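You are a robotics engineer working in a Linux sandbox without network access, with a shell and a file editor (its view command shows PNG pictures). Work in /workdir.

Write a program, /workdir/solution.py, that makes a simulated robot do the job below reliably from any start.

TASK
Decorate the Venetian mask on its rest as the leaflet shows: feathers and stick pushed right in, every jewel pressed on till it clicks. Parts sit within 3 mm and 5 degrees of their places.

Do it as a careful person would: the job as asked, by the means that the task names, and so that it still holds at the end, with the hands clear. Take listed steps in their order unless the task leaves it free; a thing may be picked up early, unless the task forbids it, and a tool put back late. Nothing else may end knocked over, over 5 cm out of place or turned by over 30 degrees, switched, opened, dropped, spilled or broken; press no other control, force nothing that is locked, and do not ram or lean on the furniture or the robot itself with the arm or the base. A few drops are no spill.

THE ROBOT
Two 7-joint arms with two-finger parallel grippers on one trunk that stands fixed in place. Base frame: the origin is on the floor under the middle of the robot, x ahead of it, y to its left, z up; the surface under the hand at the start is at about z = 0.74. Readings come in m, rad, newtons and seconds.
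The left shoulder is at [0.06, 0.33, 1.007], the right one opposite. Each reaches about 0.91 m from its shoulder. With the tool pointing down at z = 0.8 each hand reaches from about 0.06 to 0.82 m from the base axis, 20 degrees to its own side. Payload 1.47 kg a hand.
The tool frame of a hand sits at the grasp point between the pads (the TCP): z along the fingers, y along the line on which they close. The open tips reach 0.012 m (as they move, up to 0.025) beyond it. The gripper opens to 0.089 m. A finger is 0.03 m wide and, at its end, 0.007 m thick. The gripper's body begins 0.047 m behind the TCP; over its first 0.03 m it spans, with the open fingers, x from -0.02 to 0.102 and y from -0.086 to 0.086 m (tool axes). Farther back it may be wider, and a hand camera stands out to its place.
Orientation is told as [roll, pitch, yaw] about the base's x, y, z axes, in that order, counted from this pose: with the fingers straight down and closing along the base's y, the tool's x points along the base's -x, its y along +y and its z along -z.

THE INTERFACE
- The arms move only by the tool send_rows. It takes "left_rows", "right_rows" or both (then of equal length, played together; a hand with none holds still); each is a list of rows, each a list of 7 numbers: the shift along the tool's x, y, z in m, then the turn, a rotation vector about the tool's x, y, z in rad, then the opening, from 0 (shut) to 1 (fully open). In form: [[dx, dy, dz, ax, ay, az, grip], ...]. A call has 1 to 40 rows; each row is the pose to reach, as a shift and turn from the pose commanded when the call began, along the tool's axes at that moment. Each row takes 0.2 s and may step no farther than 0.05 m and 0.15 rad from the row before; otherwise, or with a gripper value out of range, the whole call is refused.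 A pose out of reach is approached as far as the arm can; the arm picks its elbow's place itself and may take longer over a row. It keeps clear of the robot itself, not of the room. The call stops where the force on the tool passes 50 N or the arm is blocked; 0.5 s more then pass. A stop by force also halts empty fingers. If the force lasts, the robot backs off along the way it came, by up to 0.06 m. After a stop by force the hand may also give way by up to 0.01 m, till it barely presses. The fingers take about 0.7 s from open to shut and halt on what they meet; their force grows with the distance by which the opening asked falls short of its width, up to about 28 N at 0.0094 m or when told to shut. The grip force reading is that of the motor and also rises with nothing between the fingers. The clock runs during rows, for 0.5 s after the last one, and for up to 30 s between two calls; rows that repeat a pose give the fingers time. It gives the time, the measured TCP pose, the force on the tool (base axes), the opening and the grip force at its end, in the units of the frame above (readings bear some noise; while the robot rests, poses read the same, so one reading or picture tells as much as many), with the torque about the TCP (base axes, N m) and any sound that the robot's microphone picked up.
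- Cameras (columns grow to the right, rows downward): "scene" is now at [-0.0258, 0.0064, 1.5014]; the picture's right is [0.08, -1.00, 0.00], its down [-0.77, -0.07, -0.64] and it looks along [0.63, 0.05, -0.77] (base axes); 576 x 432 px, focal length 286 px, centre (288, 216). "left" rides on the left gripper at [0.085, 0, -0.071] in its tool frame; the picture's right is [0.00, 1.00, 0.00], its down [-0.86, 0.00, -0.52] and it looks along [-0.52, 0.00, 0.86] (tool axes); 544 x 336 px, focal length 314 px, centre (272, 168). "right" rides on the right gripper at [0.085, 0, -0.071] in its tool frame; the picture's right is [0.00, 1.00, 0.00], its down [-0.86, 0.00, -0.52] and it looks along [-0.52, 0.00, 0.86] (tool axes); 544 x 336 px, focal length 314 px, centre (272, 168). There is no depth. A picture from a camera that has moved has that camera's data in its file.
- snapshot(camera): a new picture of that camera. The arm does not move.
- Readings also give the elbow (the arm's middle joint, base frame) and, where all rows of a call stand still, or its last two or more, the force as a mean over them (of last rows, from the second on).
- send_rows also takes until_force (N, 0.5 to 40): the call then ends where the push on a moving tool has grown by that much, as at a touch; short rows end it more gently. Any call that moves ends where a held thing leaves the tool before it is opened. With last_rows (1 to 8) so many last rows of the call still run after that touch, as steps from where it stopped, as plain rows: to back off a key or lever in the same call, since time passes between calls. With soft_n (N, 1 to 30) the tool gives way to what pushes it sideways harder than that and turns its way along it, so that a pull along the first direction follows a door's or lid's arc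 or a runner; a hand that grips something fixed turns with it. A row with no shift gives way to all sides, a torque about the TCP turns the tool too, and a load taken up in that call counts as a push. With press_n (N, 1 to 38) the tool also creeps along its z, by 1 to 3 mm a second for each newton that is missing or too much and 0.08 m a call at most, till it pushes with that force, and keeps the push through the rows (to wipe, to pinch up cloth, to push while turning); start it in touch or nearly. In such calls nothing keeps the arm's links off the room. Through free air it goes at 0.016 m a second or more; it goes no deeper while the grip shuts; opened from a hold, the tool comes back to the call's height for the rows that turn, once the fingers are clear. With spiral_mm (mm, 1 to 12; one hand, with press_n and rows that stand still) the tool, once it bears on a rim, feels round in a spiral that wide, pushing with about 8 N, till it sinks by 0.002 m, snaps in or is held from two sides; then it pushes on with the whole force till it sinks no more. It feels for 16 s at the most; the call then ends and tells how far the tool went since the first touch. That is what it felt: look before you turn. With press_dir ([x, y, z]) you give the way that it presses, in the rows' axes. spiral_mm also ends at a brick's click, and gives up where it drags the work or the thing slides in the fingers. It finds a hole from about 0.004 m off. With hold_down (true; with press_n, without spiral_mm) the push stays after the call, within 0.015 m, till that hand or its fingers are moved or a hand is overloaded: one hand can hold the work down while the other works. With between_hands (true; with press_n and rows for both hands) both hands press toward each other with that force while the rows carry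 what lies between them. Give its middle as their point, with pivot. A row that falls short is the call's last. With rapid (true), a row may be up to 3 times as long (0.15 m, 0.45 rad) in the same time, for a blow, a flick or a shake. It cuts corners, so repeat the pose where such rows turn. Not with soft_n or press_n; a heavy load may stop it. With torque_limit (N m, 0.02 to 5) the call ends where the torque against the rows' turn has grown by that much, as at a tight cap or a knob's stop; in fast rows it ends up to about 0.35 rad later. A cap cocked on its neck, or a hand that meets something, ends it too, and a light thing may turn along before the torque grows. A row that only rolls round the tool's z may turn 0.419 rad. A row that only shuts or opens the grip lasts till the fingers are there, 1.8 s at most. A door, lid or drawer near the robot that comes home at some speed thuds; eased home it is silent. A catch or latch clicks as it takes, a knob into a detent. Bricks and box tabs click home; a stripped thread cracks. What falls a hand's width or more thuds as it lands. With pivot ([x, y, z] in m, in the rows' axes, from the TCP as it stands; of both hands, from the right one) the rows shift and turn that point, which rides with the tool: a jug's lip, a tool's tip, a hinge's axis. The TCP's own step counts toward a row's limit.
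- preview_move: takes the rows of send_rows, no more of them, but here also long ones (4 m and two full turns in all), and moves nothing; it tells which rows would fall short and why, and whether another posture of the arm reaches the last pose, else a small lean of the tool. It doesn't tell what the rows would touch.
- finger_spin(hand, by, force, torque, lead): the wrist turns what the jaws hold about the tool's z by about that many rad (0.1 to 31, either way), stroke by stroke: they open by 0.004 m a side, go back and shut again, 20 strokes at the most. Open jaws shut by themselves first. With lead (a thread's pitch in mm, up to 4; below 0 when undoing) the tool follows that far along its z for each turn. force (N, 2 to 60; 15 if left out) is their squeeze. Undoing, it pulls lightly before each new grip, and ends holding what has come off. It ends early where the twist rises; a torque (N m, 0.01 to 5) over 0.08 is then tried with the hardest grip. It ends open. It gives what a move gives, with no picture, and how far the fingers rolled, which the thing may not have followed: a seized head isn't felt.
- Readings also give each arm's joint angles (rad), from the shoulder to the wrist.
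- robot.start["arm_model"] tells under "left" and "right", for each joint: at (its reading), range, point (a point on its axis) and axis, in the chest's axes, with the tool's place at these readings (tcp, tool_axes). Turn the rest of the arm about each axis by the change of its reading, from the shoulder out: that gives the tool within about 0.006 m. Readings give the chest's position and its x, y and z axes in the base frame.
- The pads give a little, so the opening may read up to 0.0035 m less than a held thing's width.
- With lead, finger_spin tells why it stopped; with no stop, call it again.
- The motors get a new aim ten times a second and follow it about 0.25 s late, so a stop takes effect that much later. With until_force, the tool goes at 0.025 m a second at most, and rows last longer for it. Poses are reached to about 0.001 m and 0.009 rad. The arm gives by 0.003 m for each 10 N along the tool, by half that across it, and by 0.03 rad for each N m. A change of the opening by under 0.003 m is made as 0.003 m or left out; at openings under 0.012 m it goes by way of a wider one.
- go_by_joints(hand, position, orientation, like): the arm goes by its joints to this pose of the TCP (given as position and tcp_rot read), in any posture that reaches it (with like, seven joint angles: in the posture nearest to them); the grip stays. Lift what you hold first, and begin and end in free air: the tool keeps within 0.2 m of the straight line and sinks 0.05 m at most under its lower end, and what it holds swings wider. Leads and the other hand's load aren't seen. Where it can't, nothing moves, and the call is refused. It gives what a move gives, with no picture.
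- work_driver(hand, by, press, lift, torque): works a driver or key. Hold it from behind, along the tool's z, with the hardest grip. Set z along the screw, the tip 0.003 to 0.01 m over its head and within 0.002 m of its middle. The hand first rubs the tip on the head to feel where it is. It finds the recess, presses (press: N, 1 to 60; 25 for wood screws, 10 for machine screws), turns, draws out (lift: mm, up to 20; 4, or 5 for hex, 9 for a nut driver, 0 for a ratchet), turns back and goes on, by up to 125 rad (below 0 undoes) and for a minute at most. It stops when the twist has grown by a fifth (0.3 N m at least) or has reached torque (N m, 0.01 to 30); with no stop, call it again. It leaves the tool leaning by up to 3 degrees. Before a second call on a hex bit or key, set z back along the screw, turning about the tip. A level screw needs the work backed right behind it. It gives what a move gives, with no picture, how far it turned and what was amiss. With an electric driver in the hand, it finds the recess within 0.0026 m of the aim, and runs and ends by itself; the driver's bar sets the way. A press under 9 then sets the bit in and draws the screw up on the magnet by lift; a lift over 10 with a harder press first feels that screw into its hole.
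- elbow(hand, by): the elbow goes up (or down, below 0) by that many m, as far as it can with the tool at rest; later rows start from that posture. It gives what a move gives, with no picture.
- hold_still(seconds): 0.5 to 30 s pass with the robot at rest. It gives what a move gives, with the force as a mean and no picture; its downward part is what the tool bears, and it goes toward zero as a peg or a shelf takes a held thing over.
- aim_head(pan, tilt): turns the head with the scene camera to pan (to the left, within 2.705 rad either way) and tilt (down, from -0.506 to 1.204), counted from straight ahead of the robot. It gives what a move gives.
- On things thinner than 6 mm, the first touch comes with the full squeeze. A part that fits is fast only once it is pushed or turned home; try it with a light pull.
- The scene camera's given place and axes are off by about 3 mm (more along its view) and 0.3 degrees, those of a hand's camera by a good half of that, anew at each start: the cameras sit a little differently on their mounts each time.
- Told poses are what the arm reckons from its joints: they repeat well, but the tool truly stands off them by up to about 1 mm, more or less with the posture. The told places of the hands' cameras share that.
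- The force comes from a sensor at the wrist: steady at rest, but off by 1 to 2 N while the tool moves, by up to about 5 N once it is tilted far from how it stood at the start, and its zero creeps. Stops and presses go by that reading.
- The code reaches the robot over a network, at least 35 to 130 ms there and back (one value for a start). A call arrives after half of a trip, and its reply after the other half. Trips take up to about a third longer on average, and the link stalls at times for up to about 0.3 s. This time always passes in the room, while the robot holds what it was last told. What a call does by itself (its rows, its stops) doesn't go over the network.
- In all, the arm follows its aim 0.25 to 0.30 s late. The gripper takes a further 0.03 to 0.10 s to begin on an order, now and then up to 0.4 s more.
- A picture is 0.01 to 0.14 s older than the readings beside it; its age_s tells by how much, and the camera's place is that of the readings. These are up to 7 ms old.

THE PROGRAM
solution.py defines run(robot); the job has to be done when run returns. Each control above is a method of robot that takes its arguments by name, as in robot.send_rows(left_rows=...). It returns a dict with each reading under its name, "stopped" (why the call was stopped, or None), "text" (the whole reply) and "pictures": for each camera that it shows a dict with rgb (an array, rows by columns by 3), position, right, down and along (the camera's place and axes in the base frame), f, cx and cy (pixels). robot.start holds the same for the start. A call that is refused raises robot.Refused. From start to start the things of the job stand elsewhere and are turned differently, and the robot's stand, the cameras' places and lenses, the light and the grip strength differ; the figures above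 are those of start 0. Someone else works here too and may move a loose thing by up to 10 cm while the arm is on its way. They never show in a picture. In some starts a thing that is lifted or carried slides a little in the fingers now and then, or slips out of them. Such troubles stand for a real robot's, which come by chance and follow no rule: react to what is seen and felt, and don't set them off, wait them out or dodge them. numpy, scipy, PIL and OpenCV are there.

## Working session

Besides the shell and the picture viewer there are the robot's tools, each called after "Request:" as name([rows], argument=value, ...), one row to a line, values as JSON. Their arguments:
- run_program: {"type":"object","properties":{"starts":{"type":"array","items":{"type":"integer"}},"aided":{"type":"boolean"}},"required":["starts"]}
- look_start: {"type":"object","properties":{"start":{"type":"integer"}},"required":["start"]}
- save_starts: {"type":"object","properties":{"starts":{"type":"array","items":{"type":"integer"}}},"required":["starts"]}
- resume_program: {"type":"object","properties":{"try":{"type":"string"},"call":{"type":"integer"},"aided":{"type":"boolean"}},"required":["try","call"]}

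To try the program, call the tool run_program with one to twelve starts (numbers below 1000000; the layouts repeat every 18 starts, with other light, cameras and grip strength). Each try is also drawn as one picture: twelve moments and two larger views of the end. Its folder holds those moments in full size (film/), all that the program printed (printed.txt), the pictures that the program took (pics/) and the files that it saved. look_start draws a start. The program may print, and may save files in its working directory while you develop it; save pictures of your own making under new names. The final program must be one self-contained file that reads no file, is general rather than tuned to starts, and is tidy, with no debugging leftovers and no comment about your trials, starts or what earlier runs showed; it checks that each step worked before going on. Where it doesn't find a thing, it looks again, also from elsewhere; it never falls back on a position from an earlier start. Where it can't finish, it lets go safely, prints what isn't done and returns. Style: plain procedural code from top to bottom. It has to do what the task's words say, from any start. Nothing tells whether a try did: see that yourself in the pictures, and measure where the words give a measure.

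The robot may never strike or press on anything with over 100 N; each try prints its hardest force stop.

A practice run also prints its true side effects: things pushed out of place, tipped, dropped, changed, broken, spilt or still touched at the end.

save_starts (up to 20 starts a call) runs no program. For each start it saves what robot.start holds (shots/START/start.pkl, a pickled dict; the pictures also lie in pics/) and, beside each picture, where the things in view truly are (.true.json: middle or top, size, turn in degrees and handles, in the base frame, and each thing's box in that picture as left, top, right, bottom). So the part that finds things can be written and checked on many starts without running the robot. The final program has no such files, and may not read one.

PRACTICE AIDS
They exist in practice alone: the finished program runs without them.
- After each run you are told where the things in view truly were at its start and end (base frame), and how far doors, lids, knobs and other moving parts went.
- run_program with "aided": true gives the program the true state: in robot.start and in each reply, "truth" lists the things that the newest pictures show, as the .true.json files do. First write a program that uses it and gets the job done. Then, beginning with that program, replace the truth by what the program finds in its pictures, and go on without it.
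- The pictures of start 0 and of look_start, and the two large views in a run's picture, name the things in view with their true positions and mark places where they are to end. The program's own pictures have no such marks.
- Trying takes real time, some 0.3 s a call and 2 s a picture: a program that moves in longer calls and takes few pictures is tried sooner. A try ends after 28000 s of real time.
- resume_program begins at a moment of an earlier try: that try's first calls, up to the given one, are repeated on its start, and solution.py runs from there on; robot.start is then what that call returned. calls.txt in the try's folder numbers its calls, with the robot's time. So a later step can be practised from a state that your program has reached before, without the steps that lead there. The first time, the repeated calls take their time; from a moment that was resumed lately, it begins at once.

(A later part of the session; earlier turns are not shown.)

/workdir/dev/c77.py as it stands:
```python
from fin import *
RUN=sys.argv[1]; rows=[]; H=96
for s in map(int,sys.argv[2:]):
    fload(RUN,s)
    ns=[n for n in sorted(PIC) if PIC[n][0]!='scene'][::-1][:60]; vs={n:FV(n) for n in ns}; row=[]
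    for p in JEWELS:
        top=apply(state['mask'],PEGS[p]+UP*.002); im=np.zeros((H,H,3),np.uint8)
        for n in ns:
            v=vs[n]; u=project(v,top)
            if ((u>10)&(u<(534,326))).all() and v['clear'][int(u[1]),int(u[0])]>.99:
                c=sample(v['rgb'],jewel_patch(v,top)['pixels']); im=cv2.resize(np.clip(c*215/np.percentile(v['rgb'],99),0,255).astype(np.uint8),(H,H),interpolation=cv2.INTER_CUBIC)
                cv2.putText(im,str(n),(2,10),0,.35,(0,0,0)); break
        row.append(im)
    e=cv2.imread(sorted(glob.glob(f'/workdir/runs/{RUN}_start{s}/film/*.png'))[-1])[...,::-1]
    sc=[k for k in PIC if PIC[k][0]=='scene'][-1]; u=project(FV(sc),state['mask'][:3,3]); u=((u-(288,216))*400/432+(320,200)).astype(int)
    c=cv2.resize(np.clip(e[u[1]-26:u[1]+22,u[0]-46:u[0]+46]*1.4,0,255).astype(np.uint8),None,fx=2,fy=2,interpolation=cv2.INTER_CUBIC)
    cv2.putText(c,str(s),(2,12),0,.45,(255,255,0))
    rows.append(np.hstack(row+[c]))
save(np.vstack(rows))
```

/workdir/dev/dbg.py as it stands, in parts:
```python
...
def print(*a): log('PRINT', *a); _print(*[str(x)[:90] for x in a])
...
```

Request:
run_program(starts=[400,402,403,404,405,406,407,408,409,410,418], aided=false)

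```text
start 400: the program ran to its end; ended at 1098 s after 591 calls; force stops 0; side effects: none; picture: runs/055_start400/film.png
truly, at the start (base frame, m): lilac crown middle [0.563, 0.41, 0.761], turned -90.0 degrees; pink petal middle [0.566, 0.278, 0.761], turned -90.0 degrees; left yellow brow middle [0.444, 0.415, 0.761], turned -90.0 degrees; left pink frill middle [0.466, 0.285, 0.761], turned -90.0 degrees; right yellow brow middle [0.428, -0.255, 0.761], turned -90.0 degrees; right pink frill middle [0.426, -0.125, 0.761], turned -90.0 degrees; purple feather middle [0.606, -0.198, 0.765], turned 180.0 degrees; orange feather middle [0.552, -0.255, 0.765], turned 180.0 degrees; teal feather middle [0.498, -0.198, 0.765], turned 180.0 degrees; gold stick middle [0.333, -0.231, 0.765], turned -180.0 degrees; red jewel middle [0.363, 0.142, 0.758], turned -90.0 degrees; green jewel middle [0.363, 0.187, 0.757], turned -90.0 degrees; blue jewel middle [0.353, 0.219, 0.757], turned 131.0 degrees; blue jewel middle [0.353, 0.286, 0.757], turned 77.0 degrees; teal jewel middle [0.355, 0.396, 0.757], turned -131.0 degrees; card mask middle [0.477, 0.08, 0.774], turned -90.0 degrees
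truly, at the end (base frame, m): lilac crown middle [0.519, 0.081, 0.779], turned -90.0 degrees; pink petal middle [0.505, 0.081, 0.783], turned -90.0 degrees; left yellow brow middle [0.48, 0.148, 0.779], turned -90.0 degrees; left pink frill middle [0.436, 0.18, 0.779], turned -89.0 degrees; right yellow brow middle [0.48, 0.013, 0.779], turned -90.0 degrees; right pink frill middle [0.435, -0.019, 0.779], turned -91.0 degrees; purple feather middle [0.578, 0.159, 0.763], turned -55.0 degrees; orange feather middle [0.602, 0.08, 0.763], turned -90.0 degrees; teal feather middle [0.578, 0.003, 0.763], turned -123.0 degrees; gold stick middle [0.373, -0.053, 0.762], turned 122.0 degrees; red jewel middle [0.496, 0.08, 0.793], turned -90.0 degrees; green jewel middle [0.514, 0.118, 0.788], turned 68.0 degrees; blue jewel middle [0.5, 0.171, 0.788], turned -151.0 degrees; red tape gun middle [0.487, -0.686, 0.769], turned 10.0 degrees; brown carton left bottom flap middle [0.408, -0.86, 0.748], turned to 0.0 degrees (shut 90.0, open 0.0); brown carton front bottom flap middle [0.404, -0.895, 0.742], turned to 0.0 degrees (shut 90.0, open 0.0)
truly, parts that move: brown carton left bottom flap turns from 90 (shut) to 0 (open) degrees: 0 at the start, 0 to 0 on the way, 0 at the end; brown carton front bottom flap turns from 90 (shut) to 0 (open) degrees: 0 at the start, 0 to 0 on the way, 0 at the end; brown carton left wall turns from 90 (shut) to 0 (open) degrees: 2 at the start, 2 to 2 on the way, 2 at the end
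The mask is decorated.

start 402: the program ran to its end; ended at 1120 s after 581 calls; force stops 0; side effects: none; picture: runs/055_start402/film.png
truly, at the start (base frame, m): lilac crown middle [0.613, 0.36, 0.761], turned -90.0 degrees; pink petal middle [0.616, 0.228, 0.761], turned -90.0 degrees; left yellow brow middle [0.494, 0.365, 0.761], turned -90.0 degrees; left pink frill middle [0.516, 0.235, 0.761], turned -90.0 degrees; right yellow brow middle [0.478, -0.305, 0.761], turned -90.0 degrees; right pink frill middle [0.476, -0.175, 0.761], turned -90.0 degrees; purple feather middle [0.656, -0.248, 0.765], turned -180.0 degrees; orange feather middle [0.602, -0.305, 0.765], turned -180.0 degrees; teal feather middle [0.548, -0.248, 0.765], turned -180.0 degrees; gold stick middle [0.383, -0.281, 0.765], turned -180.0 degrees; red jewel middle [0.413, 0.092, 0.758], turned -90.0 degrees; green jewel middle [0.413, 0.137, 0.757], turned -90.0 degrees; blue jewel middle [0.413, 0.182, 0.757], turned -90.0 degrees; blue jewel middle [0.378, 0.174, 0.757], turned 86.0 degrees; blue jewel middle [0.395, 0.239, 0.757], turned 102.0 degrees; teal jewel middle [0.405, 0.374, 0.757], turned -69.0 degrees
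truly, at the end (base frame, m): lilac crown middle [0.569, 0.031, 0.779], turned -90.0 degrees; pink petal middle [0.555, 0.031, 0.783], turned -90.0 degrees; left yellow brow middle [0.531, 0.098, 0.779], turned -90.0 degrees; left pink frill middle [0.486, 0.131, 0.779], turned -90.0 degrees; right yellow brow middle [0.53, -0.036, 0.779], turned -90.0 degrees; right pink frill middle [0.485, -0.069, 0.779], turned -91.0 degrees; purple feather middle [0.629, 0.109, 0.763], turned -56.0 degrees; orange feather middle [0.652, 0.031, 0.763], turned -90.0 degrees; teal feather middle [0.628, -0.047, 0.763], turned -124.0 degrees; gold stick middle [0.423, -0.101, 0.762], turned 122.0 degrees; red jewel middle [0.546, 0.031, 0.793], turned -90.0 degrees; green jewel middle [0.565, 0.069, 0.788], turned 76.0 degrees; blue jewel middle [0.551, 0.122, 0.788], turned 40.0 degrees; red tape gun middle [0.537, -0.736, 0.769], turned 10.0 degrees; brown carton left bottom flap middle [0.458, -0.91, 0.748], turned to 0.0 degrees (shut 90.0, open 0.0); folded teal t-shirt middle [0.663, -0.504, 0.771], turned -89.0 degrees
truly, parts that move: brown carton left bottom flap turns from 90 (shut) to 0 (open) degrees: 0 at the start, 0 to 0 on the way, 0 at the end
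left inner brow: the jewel has been moved
The mask is decorated.

start 403: the program ran to its end; ended at 1299 s after 695 calls; force stops 0; side effects: none; picture: runs/055_start403/film.png
truly, at the start (base frame, m): lilac crown middle [0.663, 0.36, 0.761], turned -90.0 degrees; pink petal middle [0.666, 0.228, 0.761], turned -90.0 degrees; left yellow brow middle [0.544, 0.365, 0.761], turned -90.0 degrees; left pink frill middle [0.566, 0.235, 0.761], turned -90.0 degrees; right yellow brow middle [0.528, -0.305, 0.761], turned -90.0 degrees; right pink frill middle [0.526, -0.175, 0.761], turned -90.0 degrees; purple feather middle [0.706, -0.248, 0.765], turned -180.0 degrees; orange feather middle [0.652, -0.305, 0.765], turned -180.0 degrees; teal feather middle [0.598, -0.248, 0.765], turned -180.0 degrees; gold stick middle [0.433, -0.281, 0.765], turned -180.0 degrees; red jewel middle [0.446, 0.054, 0.758], turned -111.0 degrees; white pearl stud middle [0.375, -0.017, 0.747], turned 1.0 degrees; green jewel middle [0.463, 0.137, 0.757], turned -90.0 degrees; green jewel middle [0.39, 0.149, 0.757], turned 50.0 degrees; blue jewel middle [0.463, 0.182, 0.757], turned -90.0 degrees; blue jewel middle [0.375, 0.186, 0.746], turned 21.0 degrees
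truly, at the end (base frame, m): lilac crown middle [0.62, 0.031, 0.779], turned -90.0 degrees; pink petal middle [0.605, 0.031, 0.783], turned -90.0 degrees; left yellow brow middle [0.581, 0.099, 0.779], turned -90.0 degrees; left pink frill middle [0.536, 0.131, 0.779], turned -90.0 degrees; right yellow brow middle [0.581, -0.036, 0.779], turned -90.0 degrees; right pink frill middle [0.536, -0.068, 0.779], turned -91.0 degrees; purple feather middle [0.678, 0.109, 0.763], turned -56.0 degrees; orange feather middle [0.703, 0.031, 0.763], turned -90.0 degrees; teal feather middle [0.679, -0.047, 0.763], turned -123.0 degrees; gold stick middle [0.473, -0.101, 0.762], turned 122.0 degrees; green jewel middle [0.614, 0.069, 0.788], turned -37.0 degrees; blue jewel middle [0.6, 0.122, 0.788], turned -151.0 degrees; red tape gun middle [0.587, -0.736, 0.769], turned 10.0 degrees
truly, parts that move: brown carton left bottom flap turns from 90 (shut) to 0 (open) degrees: 0 at the start, 0 to 0 on the way, 0 at the end
right cheek: it slipped out of the fingers
The mask is decorated.

start 404: the program ran to its end; ended at 967 s after 519 calls; force stops 0; side effects: none; picture: runs/055_start404/film.png
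truly, at the start (base frame, m): lilac crown middle [0.613, 0.36, 0.761], turned -90.0 degrees; pink petal middle [0.616, 0.228, 0.761], turned -90.0 degrees; left yellow brow middle [0.494, 0.365, 0.761], turned -90.0 degrees; left pink frill middle [0.516, 0.235, 0.761], turned -90.0 degrees; right yellow brow middle [0.478, -0.305, 0.761], turned -90.0 degrees; right pink frill middle [0.476, -0.175, 0.761], turned -90.0 degrees; purple feather middle [0.656, -0.248, 0.765], turned -180.0 degrees; orange feather middle [0.602, -0.305, 0.765], turned -180.0 degrees; teal feather middle [0.548, -0.248, 0.765], turned -180.0 degrees; gold stick middle [0.383, -0.281, 0.765], turned -180.0 degrees; red jewel middle [0.413, 0.092, 0.758], turned -90.0 degrees; white pearl stud middle [0.382, 0.038, 0.758], turned -109.0 degrees; green jewel middle [0.413, 0.137, 0.757], turned -90.0 degrees; green jewel middle [0.372, 0.114, 0.757], turned -102.0 degrees; blue jewel middle [0.413, 0.182, 0.757], turned -90.0 degrees; blue jewel middle [0.368, 0.182, 0.757], turned -90.0 degrees
truly, at the end (base frame, m): lilac crown middle [0.57, 0.032, 0.779], turned -90.0 degrees; pink petal middle [0.554, 0.031, 0.783], turned -90.0 degrees; left yellow brow middle [0.53, 0.099, 0.779], turned -90.0 degrees; left pink frill middle [0.485, 0.131, 0.779], turned -89.0 degrees; right yellow brow middle [0.53, -0.036, 0.779], turned -90.0 degrees; right pink frill middle [0.486, -0.068, 0.779], turned -91.0 degrees; purple feather middle [0.628, 0.11, 0.763], turned -56.0 degrees; orange feather middle [0.652, 0.032, 0.763], turned -90.0 degrees; teal feather middle [0.628, -0.046, 0.763], turned -124.0 degrees; gold stick middle [0.423, -0.102, 0.762], turned 122.0 degrees; red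 jewel middle [0.546, 0.031, 0.793], turned -90.0 degrees; green jewel middle [0.564, 0.069, 0.788], turned 168.0 degrees; blue jewel middle [0.55, 0.122, 0.788], turned 38.0 degrees; red tape gun middle [0.537, -0.736, 0.769], turned 10.0 degrees; brown carton left bottom flap middle [0.458, -0.91, 0.748], turned to 0.0 degrees (shut 90.0, open 0.0); folded teal t-shirt middle [0.663, -0.504, 0.771], turned -89.0 degrees
truly, parts that move: brown carton left bottom flap turns from 90 (shut) to 0 (open) degrees: 0 at the start, 0 to 0 on the way, 0 at the end
The mask is decorated.

start 405: the program ran to its end; ended at 1192 s after 645 calls; force stops 0; side effects: none; picture: runs/055_start405/film.png
truly, at the start (base frame, m): lilac crown middle [0.563, 0.41, 0.761], turned -90.0 degrees; pink petal middle [0.566, 0.278, 0.761], turned -90.0 degrees; left yellow brow middle [0.444, 0.415, 0.761], turned -90.0 degrees; left pink frill middle [0.466, 0.285, 0.761], turned -90.0 degrees; right yellow brow middle [0.428, -0.255, 0.761], turned -90.0 degrees; right pink frill middle [0.426, -0.125, 0.761], turned -90.0 degrees; purple feather middle [0.606, -0.198, 0.765], turned -180.0 degrees; orange feather middle [0.552, -0.255, 0.765], turned -180.0 degrees; teal feather middle [0.498, -0.198, 0.765], turned -180.0 degrees; gold stick middle [0.333, -0.231, 0.765], turned -180.0 degrees; red jewel middle [0.336, 0.141, 0.758], turned -29.0 degrees; green jewel middle [0.365, 0.205, 0.757], turned -93.0 degrees; blue jewel middle [0.333, 0.246, 0.757], turned 11.0 degrees; blue jewel middle [0.375, 0.297, 0.757], turned -43.0 degrees; teal jewel middle [0.376, 0.374, 0.757], turned -49.0 degrees; card mask middle [0.477, 0.08, 0.774],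 turned -90.0 degrees
truly, at the end (base frame, m): lilac crown middle [0.519, 0.081, 0.779], turned -90.0 degrees; pink petal middle [0.504, 0.081, 0.783], turned -90.0 degrees; left yellow brow middle [0.479, 0.148, 0.779], turned -90.0 degrees; left pink frill middle [0.434, 0.18, 0.779], turned -89.0 degrees; right yellow brow middle [0.481, 0.013, 0.779], turned -90.0 degrees; right pink frill middle [0.436, -0.02, 0.779], turned -90.0 degrees; purple feather middle [0.577, 0.159, 0.763], turned -56.0 degrees; orange feather middle [0.602, 0.082, 0.763], turned -88.0 degrees; teal feather middle [0.578, 0.003, 0.763], turned -123.0 degrees; gold stick middle [0.373, -0.053, 0.762], turned 122.0 degrees; green jewel middle [0.514, 0.118, 0.788], turned -156.0 degrees; blue jewel middle [0.499, 0.171, 0.788], turned -24.0 degrees; red tape gun middle [0.487, -0.686, 0.769], turned 10.0 degrees; brown carton left bottom flap middle [0.408, -0.86, 0.748], turned to 0.0 degrees (shut 90.0, open 0.0); brown carton front bottom flap middle [0.405, -0.895, 0.742], turned to 0.0 degrees (shut 90.0, open 0.0); brown carton left wall middle [0.493, -0.86, 0.748], turned to 2.0 degrees (shut 90.0, open 0.0)
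truly, parts that move: brown carton left bottom flap turns from 90 (shut) to 0 (open) degrees: 0 at the start, 0 to 0 on the way, 0 at the end; brown carton front bottom flap turns from 90 (shut) to 0 (open) degrees: 0 at the start, 0 to 0 on the way, 0 at the end; brown carton left wall turns from 90 (shut) to 0 (open) degrees: 2 at the start, 2 to 2 on the way, 2 at the end
right outer brow: the jewel has been moved
The mask is decorated.

start 406: the program ran to its end; ended at 1358 s after 710 calls; force stops 0; side effects: none; picture: runs/055_start406/film.png
truly, at the start (base frame, m): lilac crown middle [0.663, 0.26, 0.761], turned -90.0 degrees; pink petal middle [0.666, 0.128, 0.761], turned -90.0 degrees; left yellow brow middle [0.544, 0.265, 0.761], turned -90.0 degrees; left pink frill middle [0.566, 0.135, 0.761], turned -90.0 degrees; right yellow brow middle [0.528, -0.405, 0.761], turned -90.0 degrees; right pink frill middle [0.526, -0.275, 0.761], turned -90.0 degrees; purple feather middle [0.706, -0.348, 0.765], turned -180.0 degrees; orange feather middle [0.652, -0.405, 0.765], turned -180.0 degrees; teal feather middle [0.598, -0.348, 0.765], turned -180.0 degrees; gold stick middle [0.433, -0.381, 0.765], turned -180.0 degrees; red jewel middle [0.463, -0.008, 0.758], turned -90.0 degrees; white pearl stud middle [0.368, 0.211, 0.747], turned 100.0 degrees; green jewel middle [0.463, 0.037, 0.757], turned -90.0 degrees; green jewel middle [0.418, 0.037, 0.757], turned -90.0 degrees; blue jewel middle [0.463, 0.082, 0.757], turned -90.0 degrees; blue jewel middle [0.402, 0.109, 0.757], turned -58.0 degrees
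truly, at the end (base frame, m): lilac crown middle [0.618, -0.07, 0.779], turned -90.0 degrees; pink petal middle [0.604, -0.07, 0.783], turned -89.0 degrees; left yellow brow middle [0.58, -0.002, 0.779], turned -90.0 degrees; left pink frill middle [0.535, 0.03, 0.779], turned -89.0 degrees; right yellow brow middle [0.58, -0.137, 0.779], turned -91.0 degrees; right pink frill middle [0.535, -0.17, 0.779], turned -91.0 degrees; purple feather middle [0.677, 0.009, 0.763], turned -55.0 degrees; orange feather middle [0.701, -0.07, 0.763], turned -90.0 degrees; teal feather middle [0.677, -0.148, 0.763], turned -124.0 degrees; gold stick middle [0.472, -0.203, 0.762], turned 121.0 degrees; green jewel middle [0.613, -0.032, 0.788], turned 178.0 degrees; blue jewel middle [0.599, 0.021, 0.788], turned -118.0 degrees
purple feather: it does not go into its socket
teal feather: it has come loose
orange feather: it has come loose
The mask is decorated.

start 407: the program ran to its end; ended at 998 s after 520 calls; force stops 0; side effects: none; picture: runs/055_start407/film.png
truly, at the start (base frame, m): lilac crown middle [0.613, 0.26, 0.761], turned -90.0 degrees; pink petal middle [0.616, 0.128, 0.761], turned -90.0 degrees; left yellow brow middle [0.494, 0.265, 0.761], turned -90.0 degrees; left pink frill middle [0.516, 0.135, 0.761], turned -90.0 degrees; right yellow brow middle [0.478, -0.405, 0.761], turned -90.0 degrees; right pink frill middle [0.476, -0.275, 0.761], turned -90.0 degrees; purple feather middle [0.656, -0.348, 0.765], turned 180.0 degrees; orange feather middle [0.602, -0.405, 0.765], turned 180.0 degrees; teal feather middle [0.548, -0.348, 0.765], turned 180.0 degrees; gold stick middle [0.383, -0.381, 0.765], turned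 -180.0 degrees; red jewel middle [0.418, -0.042, 0.758], turned 56.0 degrees; white pearl stud middle [0.383, -0.069, 0.758], turned 19.0 degrees; green jewel middle [0.413, 0.037, 0.757], turned -90.0 degrees; blue jewel middle [0.413, 0.082, 0.757], turned -90.0 degrees; blue jewel middle [0.368, 0.082, 0.757], turned -90.0 degrees; blue jewel middle [0.444, 0.148, 0.757], turned -33.0 degrees
truly, at the end (base frame, m): lilac crown middle [0.569, -0.07, 0.779], turned -90.0 degrees; pink petal middle [0.554, -0.069, 0.783], turned -90.0 degrees; left yellow brow middle [0.53, -0.002, 0.779], turned -90.0 degrees; left pink frill middle [0.485, 0.03, 0.779], turned -89.0 degrees; right yellow brow middle [0.53, -0.137, 0.779], turned -90.0 degrees; right pink frill middle [0.485, -0.17, 0.779], turned -91.0 degrees; purple feather middle [0.628, 0.008, 0.763], turned -57.0 degrees; orange feather middle [0.652, -0.07, 0.763], turned -90.0 degrees; teal feather middle [0.628, -0.147, 0.763], turned -123.0 degrees; gold stick middle [0.423, -0.203, 0.762], turned 122.0 degrees; red jewel middle [0.545, -0.07, 0.793], turned 56.0 degrees; green jewel middle [0.563, -0.032, 0.788], turned 39.0 degrees; blue jewel middle [0.549, 0.021, 0.788], turned -123.0 degrees; red tape gun middle [0.537, -0.836, 0.769], turned 10.0 degrees; folded teal t-shirt middle [0.663, -0.605, 0.771], turned -89.0 degrees; folded teal t-shirt middle [0.673, -0.601, 0.75], turned -91.0 degrees
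right cheek: the jewel has been moved
The mask is decorated.

start 408: the program ran to its end; ended at 958 s after 514 calls; force stops 0; side effects: none; picture: runs/055_start408/film.png
truly, at the start (base frame, m): lilac crown middle [0.613, 0.31, 0.761], turned -90.0 degrees; pink petal middle [0.616, 0.178, 0.761], turned -90.0 degrees; left yellow brow middle [0.494, 0.315, 0.761], turned -90.0 degrees; left pink frill middle [0.516, 0.185, 0.761], turned -90.0 degrees; right yellow brow middle [0.478, -0.355, 0.761], turned -90.0 degrees; right pink frill middle [0.476, -0.225, 0.761], turned -90.0 degrees; purple feather middle [0.656, -0.298, 0.765], turned -180.0 degrees; orange feather middle [0.602, -0.355, 0.765], turned -180.0 degrees; teal feather middle [0.548, -0.298, 0.765], turned -180.0 degrees; gold stick middle [0.383, -0.331, 0.765], turned -180.0 degrees; red jewel middle [0.391, 0.003, 0.758], turned 121.0 degrees; white pearl stud middle [0.35, -0.191, 0.758], turned -32.0 degrees; green jewel middle [0.391, 0.09, 0.757], turned -14.0 degrees; green jewel middle [0.31, 0.071, 0.746], turned 167.0 degrees; blue jewel middle [0.413, 0.132, 0.757], turned -90.0 degrees; blue jewel middle [0.323, 0.116, 0.746], turned -177.0 degrees
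truly, at the end (base frame, m): lilac crown middle [0.569, -0.019, 0.779], turned -90.0 degrees; pink petal middle [0.554, -0.019, 0.783], turned -90.0 degrees; left yellow brow middle [0.53, 0.049, 0.779], turned -91.0 degrees; left pink frill middle [0.485, 0.081, 0.779], turned -88.0 degrees; right yellow brow middle [0.53, -0.086, 0.779], turned -90.0 degrees; right pink frill middle [0.486, -0.118, 0.779], turned -89.0 degrees; purple feather middle [0.629, 0.057, 0.763], turned -58.0 degrees; orange feather middle [0.652, -0.02, 0.763], turned -91.0 degrees; teal feather middle [0.628, -0.097, 0.763], turned -124.0 degrees; gold stick middle [0.424, -0.153, 0.762], turned 123.0 degrees; green jewel middle [0.564, 0.019, 0.788], turned 77.0 degrees; blue jewel middle [0.55, 0.072, 0.788], turned -114.0 degrees; red tape gun middle [0.537, -0.786, 0.769], turned 10.0 degrees; folded teal t-shirt middle [0.663, -0.554, 0.771], turned -89.0 degrees
The mask is decorated.

start 409: the program ran to its end; ended at 1209 s after 599 calls; force stops 0; side effects: none; picture: runs/055_start409/film.png
truly, at the start (base frame, m): lilac crown middle [0.563, 0.41, 0.761], turned -90.0 degrees; pink petal middle [0.566, 0.278, 0.761], turned -90.0 degrees; left yellow brow middle [0.444, 0.415, 0.761], turned -90.0 degrees; left pink frill middle [0.466, 0.285, 0.761], turned -90.0 degrees; right yellow brow middle [0.428, -0.255, 0.761], turned -90.0 degrees; right pink frill middle [0.426, -0.125, 0.761], turned -90.0 degrees; purple feather middle [0.606, -0.198, 0.765], turned -180.0 degrees; orange feather middle [0.552, -0.255, 0.765], turned -180.0 degrees; teal feather middle [0.498, -0.198, 0.765], turned -180.0 degrees; gold stick middle [0.333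, -0.231, 0.765], turned -180.0 degrees; red jewel middle [0.363, 0.142, 0.758], turned -90.0 degrees; green jewel middle [0.363, 0.187, 0.757], turned -90.0 degrees; blue jewel middle [0.363, 0.232, 0.757], turned -90.0 degrees; blue jewel middle [0.399, 0.295, 0.757], turned 70.0 degrees; teal jewel middle [0.375, 0.341, 0.757], turned 146.0 degrees; card mask middle [0.477, 0.08, 0.774], turned -90.0 degrees
truly, at the end (base frame, m): lilac crown middle [0.519, 0.081, 0.779], turned -90.0 degrees; pink petal middle [0.505, 0.082, 0.783], turned -89.0 degrees; left yellow brow middle [0.48, 0.149, 0.779], turned -90.0 degrees; left pink frill middle [0.435, 0.181, 0.779], turned -90.0 degrees; right yellow brow middle [0.48, 0.014, 0.779], turned -90.0 degrees; right pink frill middle [0.436, -0.018, 0.779], turned -90.0 degrees; purple feather middle [0.578, 0.159, 0.763], turned -55.0 degrees; orange feather middle [0.602, 0.082, 0.763], turned -89.0 degrees; teal feather middle [0.579, 0.004, 0.763], turned -124.0 degrees; gold stick middle [0.374, -0.052, 0.762], turned 123.0 degrees; green jewel middle [0.514, 0.119, 0.788], turned -157.0 degrees; blue jewel middle [0.5, 0.172, 0.788], turned -138.0 degrees; red tape gun middle [0.487, -0.686, 0.769], turned 10.0 degrees; brown carton left bottom flap middle [0.408, -0.86, 0.748], turned to 0.0 degrees (shut 90.0, open 0.0); brown carton front bottom flap middle [0.405, -0.895, 0.742], turned to 0.0 degrees (shut 90.0, open 0.0); brown carton left wall middle [0.493, -0.86, 0.748], turned to 2.0 degrees (shut 90.0, open 0.0)
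truly, parts that move: brown carton left bottom flap turns from 90 (shut) to 0 (open) degrees: 0 at the start, 0 to 0 on the way, 0 at the end; brown carton front bottom flap turns from 90 (shut) to 0 (open) degrees: 0 at the start, 0 to 0 on the way, 0 at the end; brown carton left wall turns from 90 (shut) to 0 (open) degrees: 2 at the start, 2 to 2 on the way, 2 at the end
The mask is decorated.

start 410: the program ran to its end; ended at 1122 s after 572 calls; force stops 0; side effects: none; picture: runs/055_start410/film.png
truly, at the start (base frame, m): lilac crown middle [0.563, 0.41, 0.761], turned -90.0 degrees; pink petal middle [0.566, 0.278, 0.761], turned -90.0 degrees; left yellow brow middle [0.444, 0.415, 0.761], turned -90.0 degrees; left pink frill middle [0.466, 0.285, 0.761], turned -90.0 degrees; right yellow brow middle [0.428, -0.255, 0.761], turned -90.0 degrees; right pink frill middle [0.426, -0.125, 0.761], turned -90.0 degrees; purple feather middle [0.606, -0.198, 0.765], turned 180.0 degrees; orange feather middle [0.552, -0.255, 0.765], turned 180.0 degrees; teal feather middle [0.498, -0.198, 0.765], turned 180.0 degrees; gold stick middle [0.333, -0.231, 0.765], turned -180.0 degrees; red jewel middle [0.343, 0.13, 0.758], turned 126.0 degrees; green jewel middle [0.363, 0.187, 0.757], turned -90.0 degrees; green jewel middle [0.318, 0.187, 0.757], turned -90.0 degrees; blue jewel middle [0.363, 0.232, 0.757], turned -90.0 degrees; blue jewel middle [0.377, 0.311, 0.757], turned -96.0 degrees; teal jewel middle [0.367, 0.384, 0.757], turned 9.0 degrees
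truly, at the end (base frame, m): lilac crown middle [0.519, 0.081, 0.779], turned -90.0 degrees; pink petal middle [0.504, 0.081, 0.783], turned -90.0 degrees; left yellow brow middle [0.48, 0.148, 0.779], turned -90.0 degrees; left pink frill middle [0.435, 0.18, 0.779], turned -89.0 degrees; right yellow brow middle [0.48, 0.013, 0.779], turned -90.0 degrees; right pink frill middle [0.436, -0.019, 0.779], turned -90.0 degrees; purple feather middle [0.578, 0.159, 0.763], turned -55.0 degrees; orange feather middle [0.602, 0.081, 0.763], turned -89.0 degrees; teal feather middle [0.578, 0.002, 0.763], turned -125.0 degrees; gold stick middle [0.374, -0.053, 0.762], turned 122.0 degrees; green jewel middle [0.514, 0.119, 0.788], turned 180.0 degrees; blue jewel middle [0.5, 0.172, 0.788], turned -162.0 degrees; red tape gun middle [0.487, -0.686, 0.769], turned 10.0 degrees; brown carton left bottom flap middle [0.408, -0.86, 0.748], turned to 0.0 degrees (shut 90.0, open 0.0); brown carton front bottom flap middle [0.404, -0.895, 0.742], turned to 0.0 degrees (shut 90.0, open 0.0); brown carton left wall middle [0.493, -0.86, 0.748], turned to 2.0 degrees (shut 90.0, open 0.0)
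truly, parts that move: brown carton left bottom flap turns from 90 (shut) to 0 (open) degrees: 0 at the start, 0 to 0 on the way, 0 at the end; brown carton front bottom flap turns from 90 (shut) to 0 (open) degrees: 0 at the start, 0 to 0 on the way, 0 at the end; brown carton left wall turns from 90 (shut) to 0 (open) degrees: 2 at the start, 2 to 2 on the way, 2 at the end
The mask is decorated.

start 418: the program ran to its end; ended at 1196 s after 633 calls; force stops 0; side effects: none; picture: runs/055_start418/film.png
truly, at the start (base frame, m): lilac crown middle [0.563, 0.41, 0.761], turned -90.0 degrees; pink petal middle [0.566, 0.278, 0.761], turned -90.0 degrees; left yellow brow middle [0.444, 0.415, 0.761], turned -90.0 degrees; left pink frill middle [0.466, 0.285, 0.761], turned -90.0 degrees; right yellow brow middle [0.428, -0.255, 0.761], turned -90.0 degrees; right pink frill middle [0.426, -0.125, 0.761], turned -90.0 degrees; purple feather middle [0.606, -0.198, 0.765], turned -180.0 degrees; orange feather middle [0.552, -0.255, 0.765], turned -180.0 degrees; teal feather middle [0.498, -0.198, 0.765], turned -180.0 degrees; gold stick middle [0.333, -0.231, 0.765], turned -180.0 degrees; red jewel middle [0.363, 0.142, 0.758], turned -90.0 degrees; green jewel middle [0.363, 0.187, 0.757], turned -90.0 degrees; blue jewel middle [0.353, 0.219, 0.757], turned 131.0 degrees; card mask middle [0.477, 0.08, 0.774], turned -90.0 degrees; mask work board middle [0.458, 0.08, 0.758], turned -90.0 degrees
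truly, at the end (base frame, m): lilac crown middle [0.52, 0.081, 0.779], turned -90.0 degrees; pink petal middle [0.504, 0.081, 0.783], turned -91.0 degrees; left yellow brow middle [0.48, 0.148, 0.779], turned -90.0 degrees; left pink frill middle [0.435, 0.18, 0.779], turned -88.0 degrees; right yellow brow middle [0.48, 0.013, 0.779], turned -89.0 degrees; right pink frill middle [0.435, -0.02, 0.779], turned -90.0 degrees; purple feather middle [0.578, 0.159, 0.763], turned -55.0 degrees; orange feather middle [0.602, 0.08, 0.763], turned -90.0 degrees; teal feather middle [0.578, 0.003, 0.763], turned -124.0 degrees; gold stick middle [0.373, -0.053, 0.762], turned 122.0 degrees; green jewel middle [0.514, 0.118, 0.788], turned 59.0 degrees; blue jewel middle [0.5, 0.171, 0.788], turned 17.0 degrees; red tape gun middle [0.487, -0.686, 0.769], turned 10.0 degrees; brown carton left bottom flap middle [0.408, -0.86, 0.748], turned to 0.0 degrees (shut 90.0, open 0.0); brown carton front bottom flap middle [0.405, -0.895, 0.742], turned to 0.0 degrees (shut 90.0, open 0.0); brown carton left wall middle [0.493, -0.86, 0.748], turned to 2.0 degrees (shut 90.0, open 0.0)
truly, parts that move: brown carton left bottom flap turns from 90 (shut) to 0 (open) degrees: 0 at the start, 0 to 0 on the way, 0 at the end; brown carton front bottom flap turns from 90 (shut) to 0 (open) degrees: 0 at the start, 0 to 0 on the way, 0 at the end; brown carton left wall turns from 90 (shut) to 0 (open) degrees: 2 at the start, 2 to 2 on the way, 2 at the end
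The mask is decorated.
```

```bash
cd /workdir/dev; cmp ../solution.py final_055.py && cmp ../solution.py ../runs/055_start418/solution.py && echo same; timeout 120 python3 c77.py 055 400 402 403 404 405 406 407 408 409 410 418
python3 - <<'E'
import numpy as np
# true end places (x, y, turn) as told in the run's reply: crown, petal, l brow, l frill, r brow, r frill, purple, orange, teal, stick
D={400:((477,80),[(519,81,-90),(505,81,-90),(480,148,-90),(436,180,-89),(480,13,-90),(435,-19,-91),(578,159,-55),(602,80,-90),(578,3,-123),(373,-53,122)]),
402:((527,30),[(569,31,-90),(555,31,-90),(531,98,-90),(486,131,-90),(530,-36,-90),(485,-69,-91),(629,109,-56),(652,31,-90),(628,-47,-124),(423,-101,122)]),
403:((577,30),[(620,31,-90),(605,31,-90),(581,99,-90),(536,131,-90),(581,-36,-90),(536,-68,-91),(678,109,-56),(703,31,-90),(679,-47,-123),(473,-101,122)]),
404:((527,30),[(570,32,-90),(554,31,-90),(530,99,-90),(485,131,-89),(530,-36,-90),(486,-68,-91),(628,110,-56),(652,32,-90),(628,-46,-124),(423,-102,122)]),
405:((477,80),[(519,81,-90),(504,81,-90),(479,148,-90),(434,180,-89),(481,13,-90),(436,-20,-90),(577,159,-56),(602,82,-88),(578,3,-123),(373,-53,122)]),
406:((577,-70),[(618,-70,-90),(604,-70,-89),(580,-2,-90),(535,30,-89),(580,-137,-91),(535,-170,-91),(677,9,-55),(701,-70,-90),(677,-148,-124),(472,-203,121)]),
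407:((527,-70),[(569,-70,-90),(554,-69,-90),(530,-2,-90),(485,30,-89),(530,-137,-90),(485,-170,-91),(628,8,-57),(652,-70,-90),(628,-147,-123),(423,-203,122)]),
408:((527,-20),[(569,-19,-90),(554,-19,-90),(530,49,-91),(485,81,-88),(530,-86,-90),(486,-118,-89),(629,57,-58),(652,-20,-91),(628,-97,-124),(424,-153,123)]),
409:((477,80),[(519,81,-90),(505,82,-89),(480,149,-90),(435,181,-90),(480,14,-90),(436,-18,-90),(578,159,-55),(602,82,-89),(579,4,-124),(374,-52,123)]),
410:((477,80),[(519,81,-90),(504,81,-90),(480,148,-90),(435,180,-89),(480,13,-90),(436,-19,-90),(578,159,-55),(602,81,-89),(578,2,-125),(374,-53,122)]),
418:((477,80),[(520,81,-90),(504,81,-91),(480,148,-90),(435,180,-88),(480,13,-89),(435,-20,-90),(578,159,-55),(602,80,-90),(578,3,-124),(373,-53,122)])}
G=np.array([(42,0,-90),(27,0,-90),(3,67.5,-90),(-42,100,-90),(3,-67.5,-90),(-42,-100,-90),(101,78,-56),(125,0,-90),(101,-78,-124),(-104,-133,122)])
for s,(m,P) in D.items():
    e=np.array(P)-[*m,0]-G; print(s,'worst mm %.1f'%np.hypot(e[:,0],e[:,1]).max(),'worst deg',abs(e[:,2]).max())
E
```

```text
same
400 worst mm 1.4 worst deg 1.0
402 worst mm 2.0 worst deg 1.0
403 worst mm 2.2 worst deg 1.0
404 worst mm 2.2 worst deg 1.0
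405 worst mm 2.0 worst deg 2.0
406 worst mm 1.4 worst deg 1.0
407 worst mm 1.0 worst deg 1.0
408 worst mm 2.2 worst deg 2.0
409 worst mm 2.2 worst deg 1.0
410 worst mm 1.4 worst deg 1.0
418 worst mm 1.4 worst deg 2.0
```

View /workdir/pics/a.png

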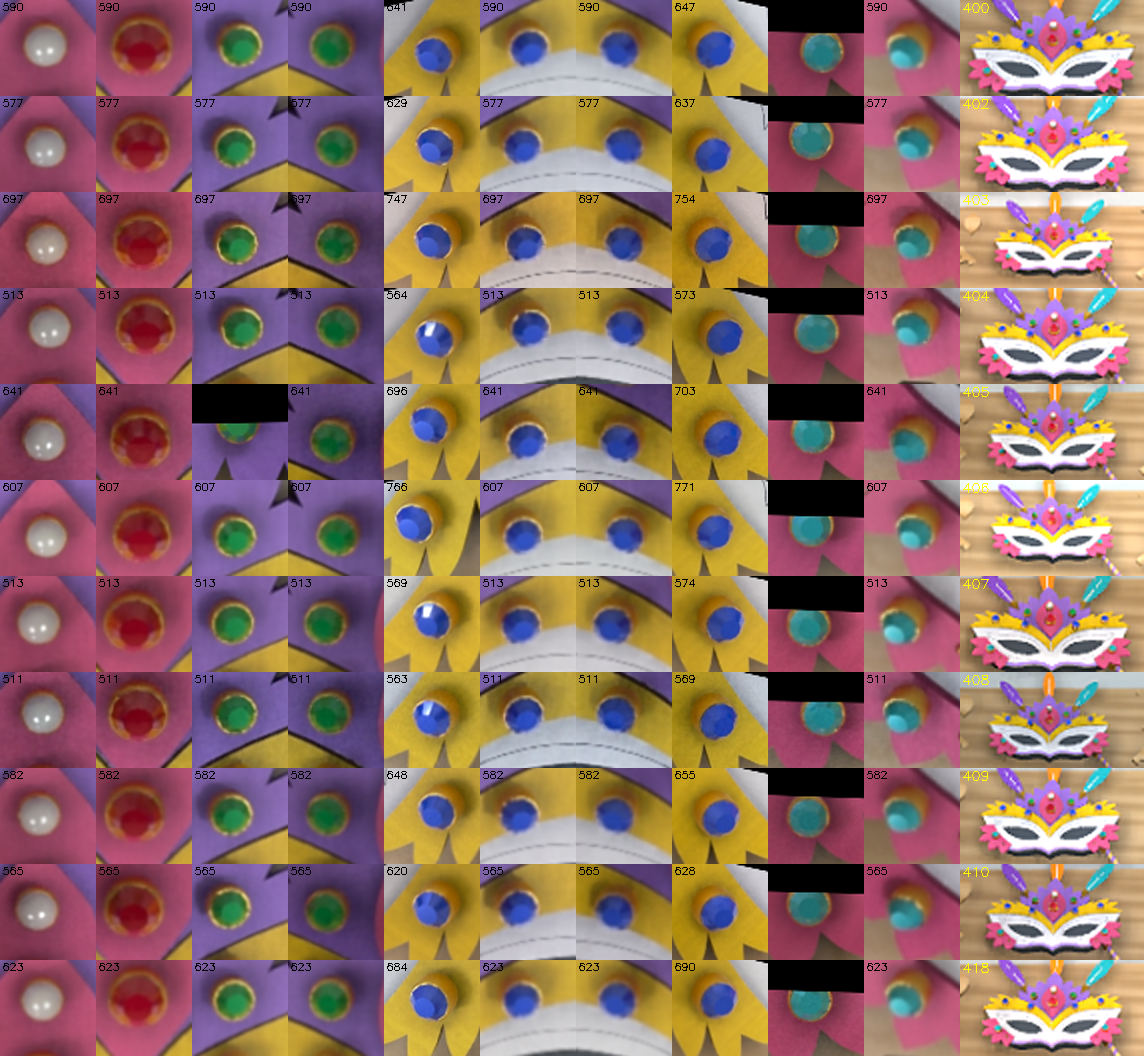

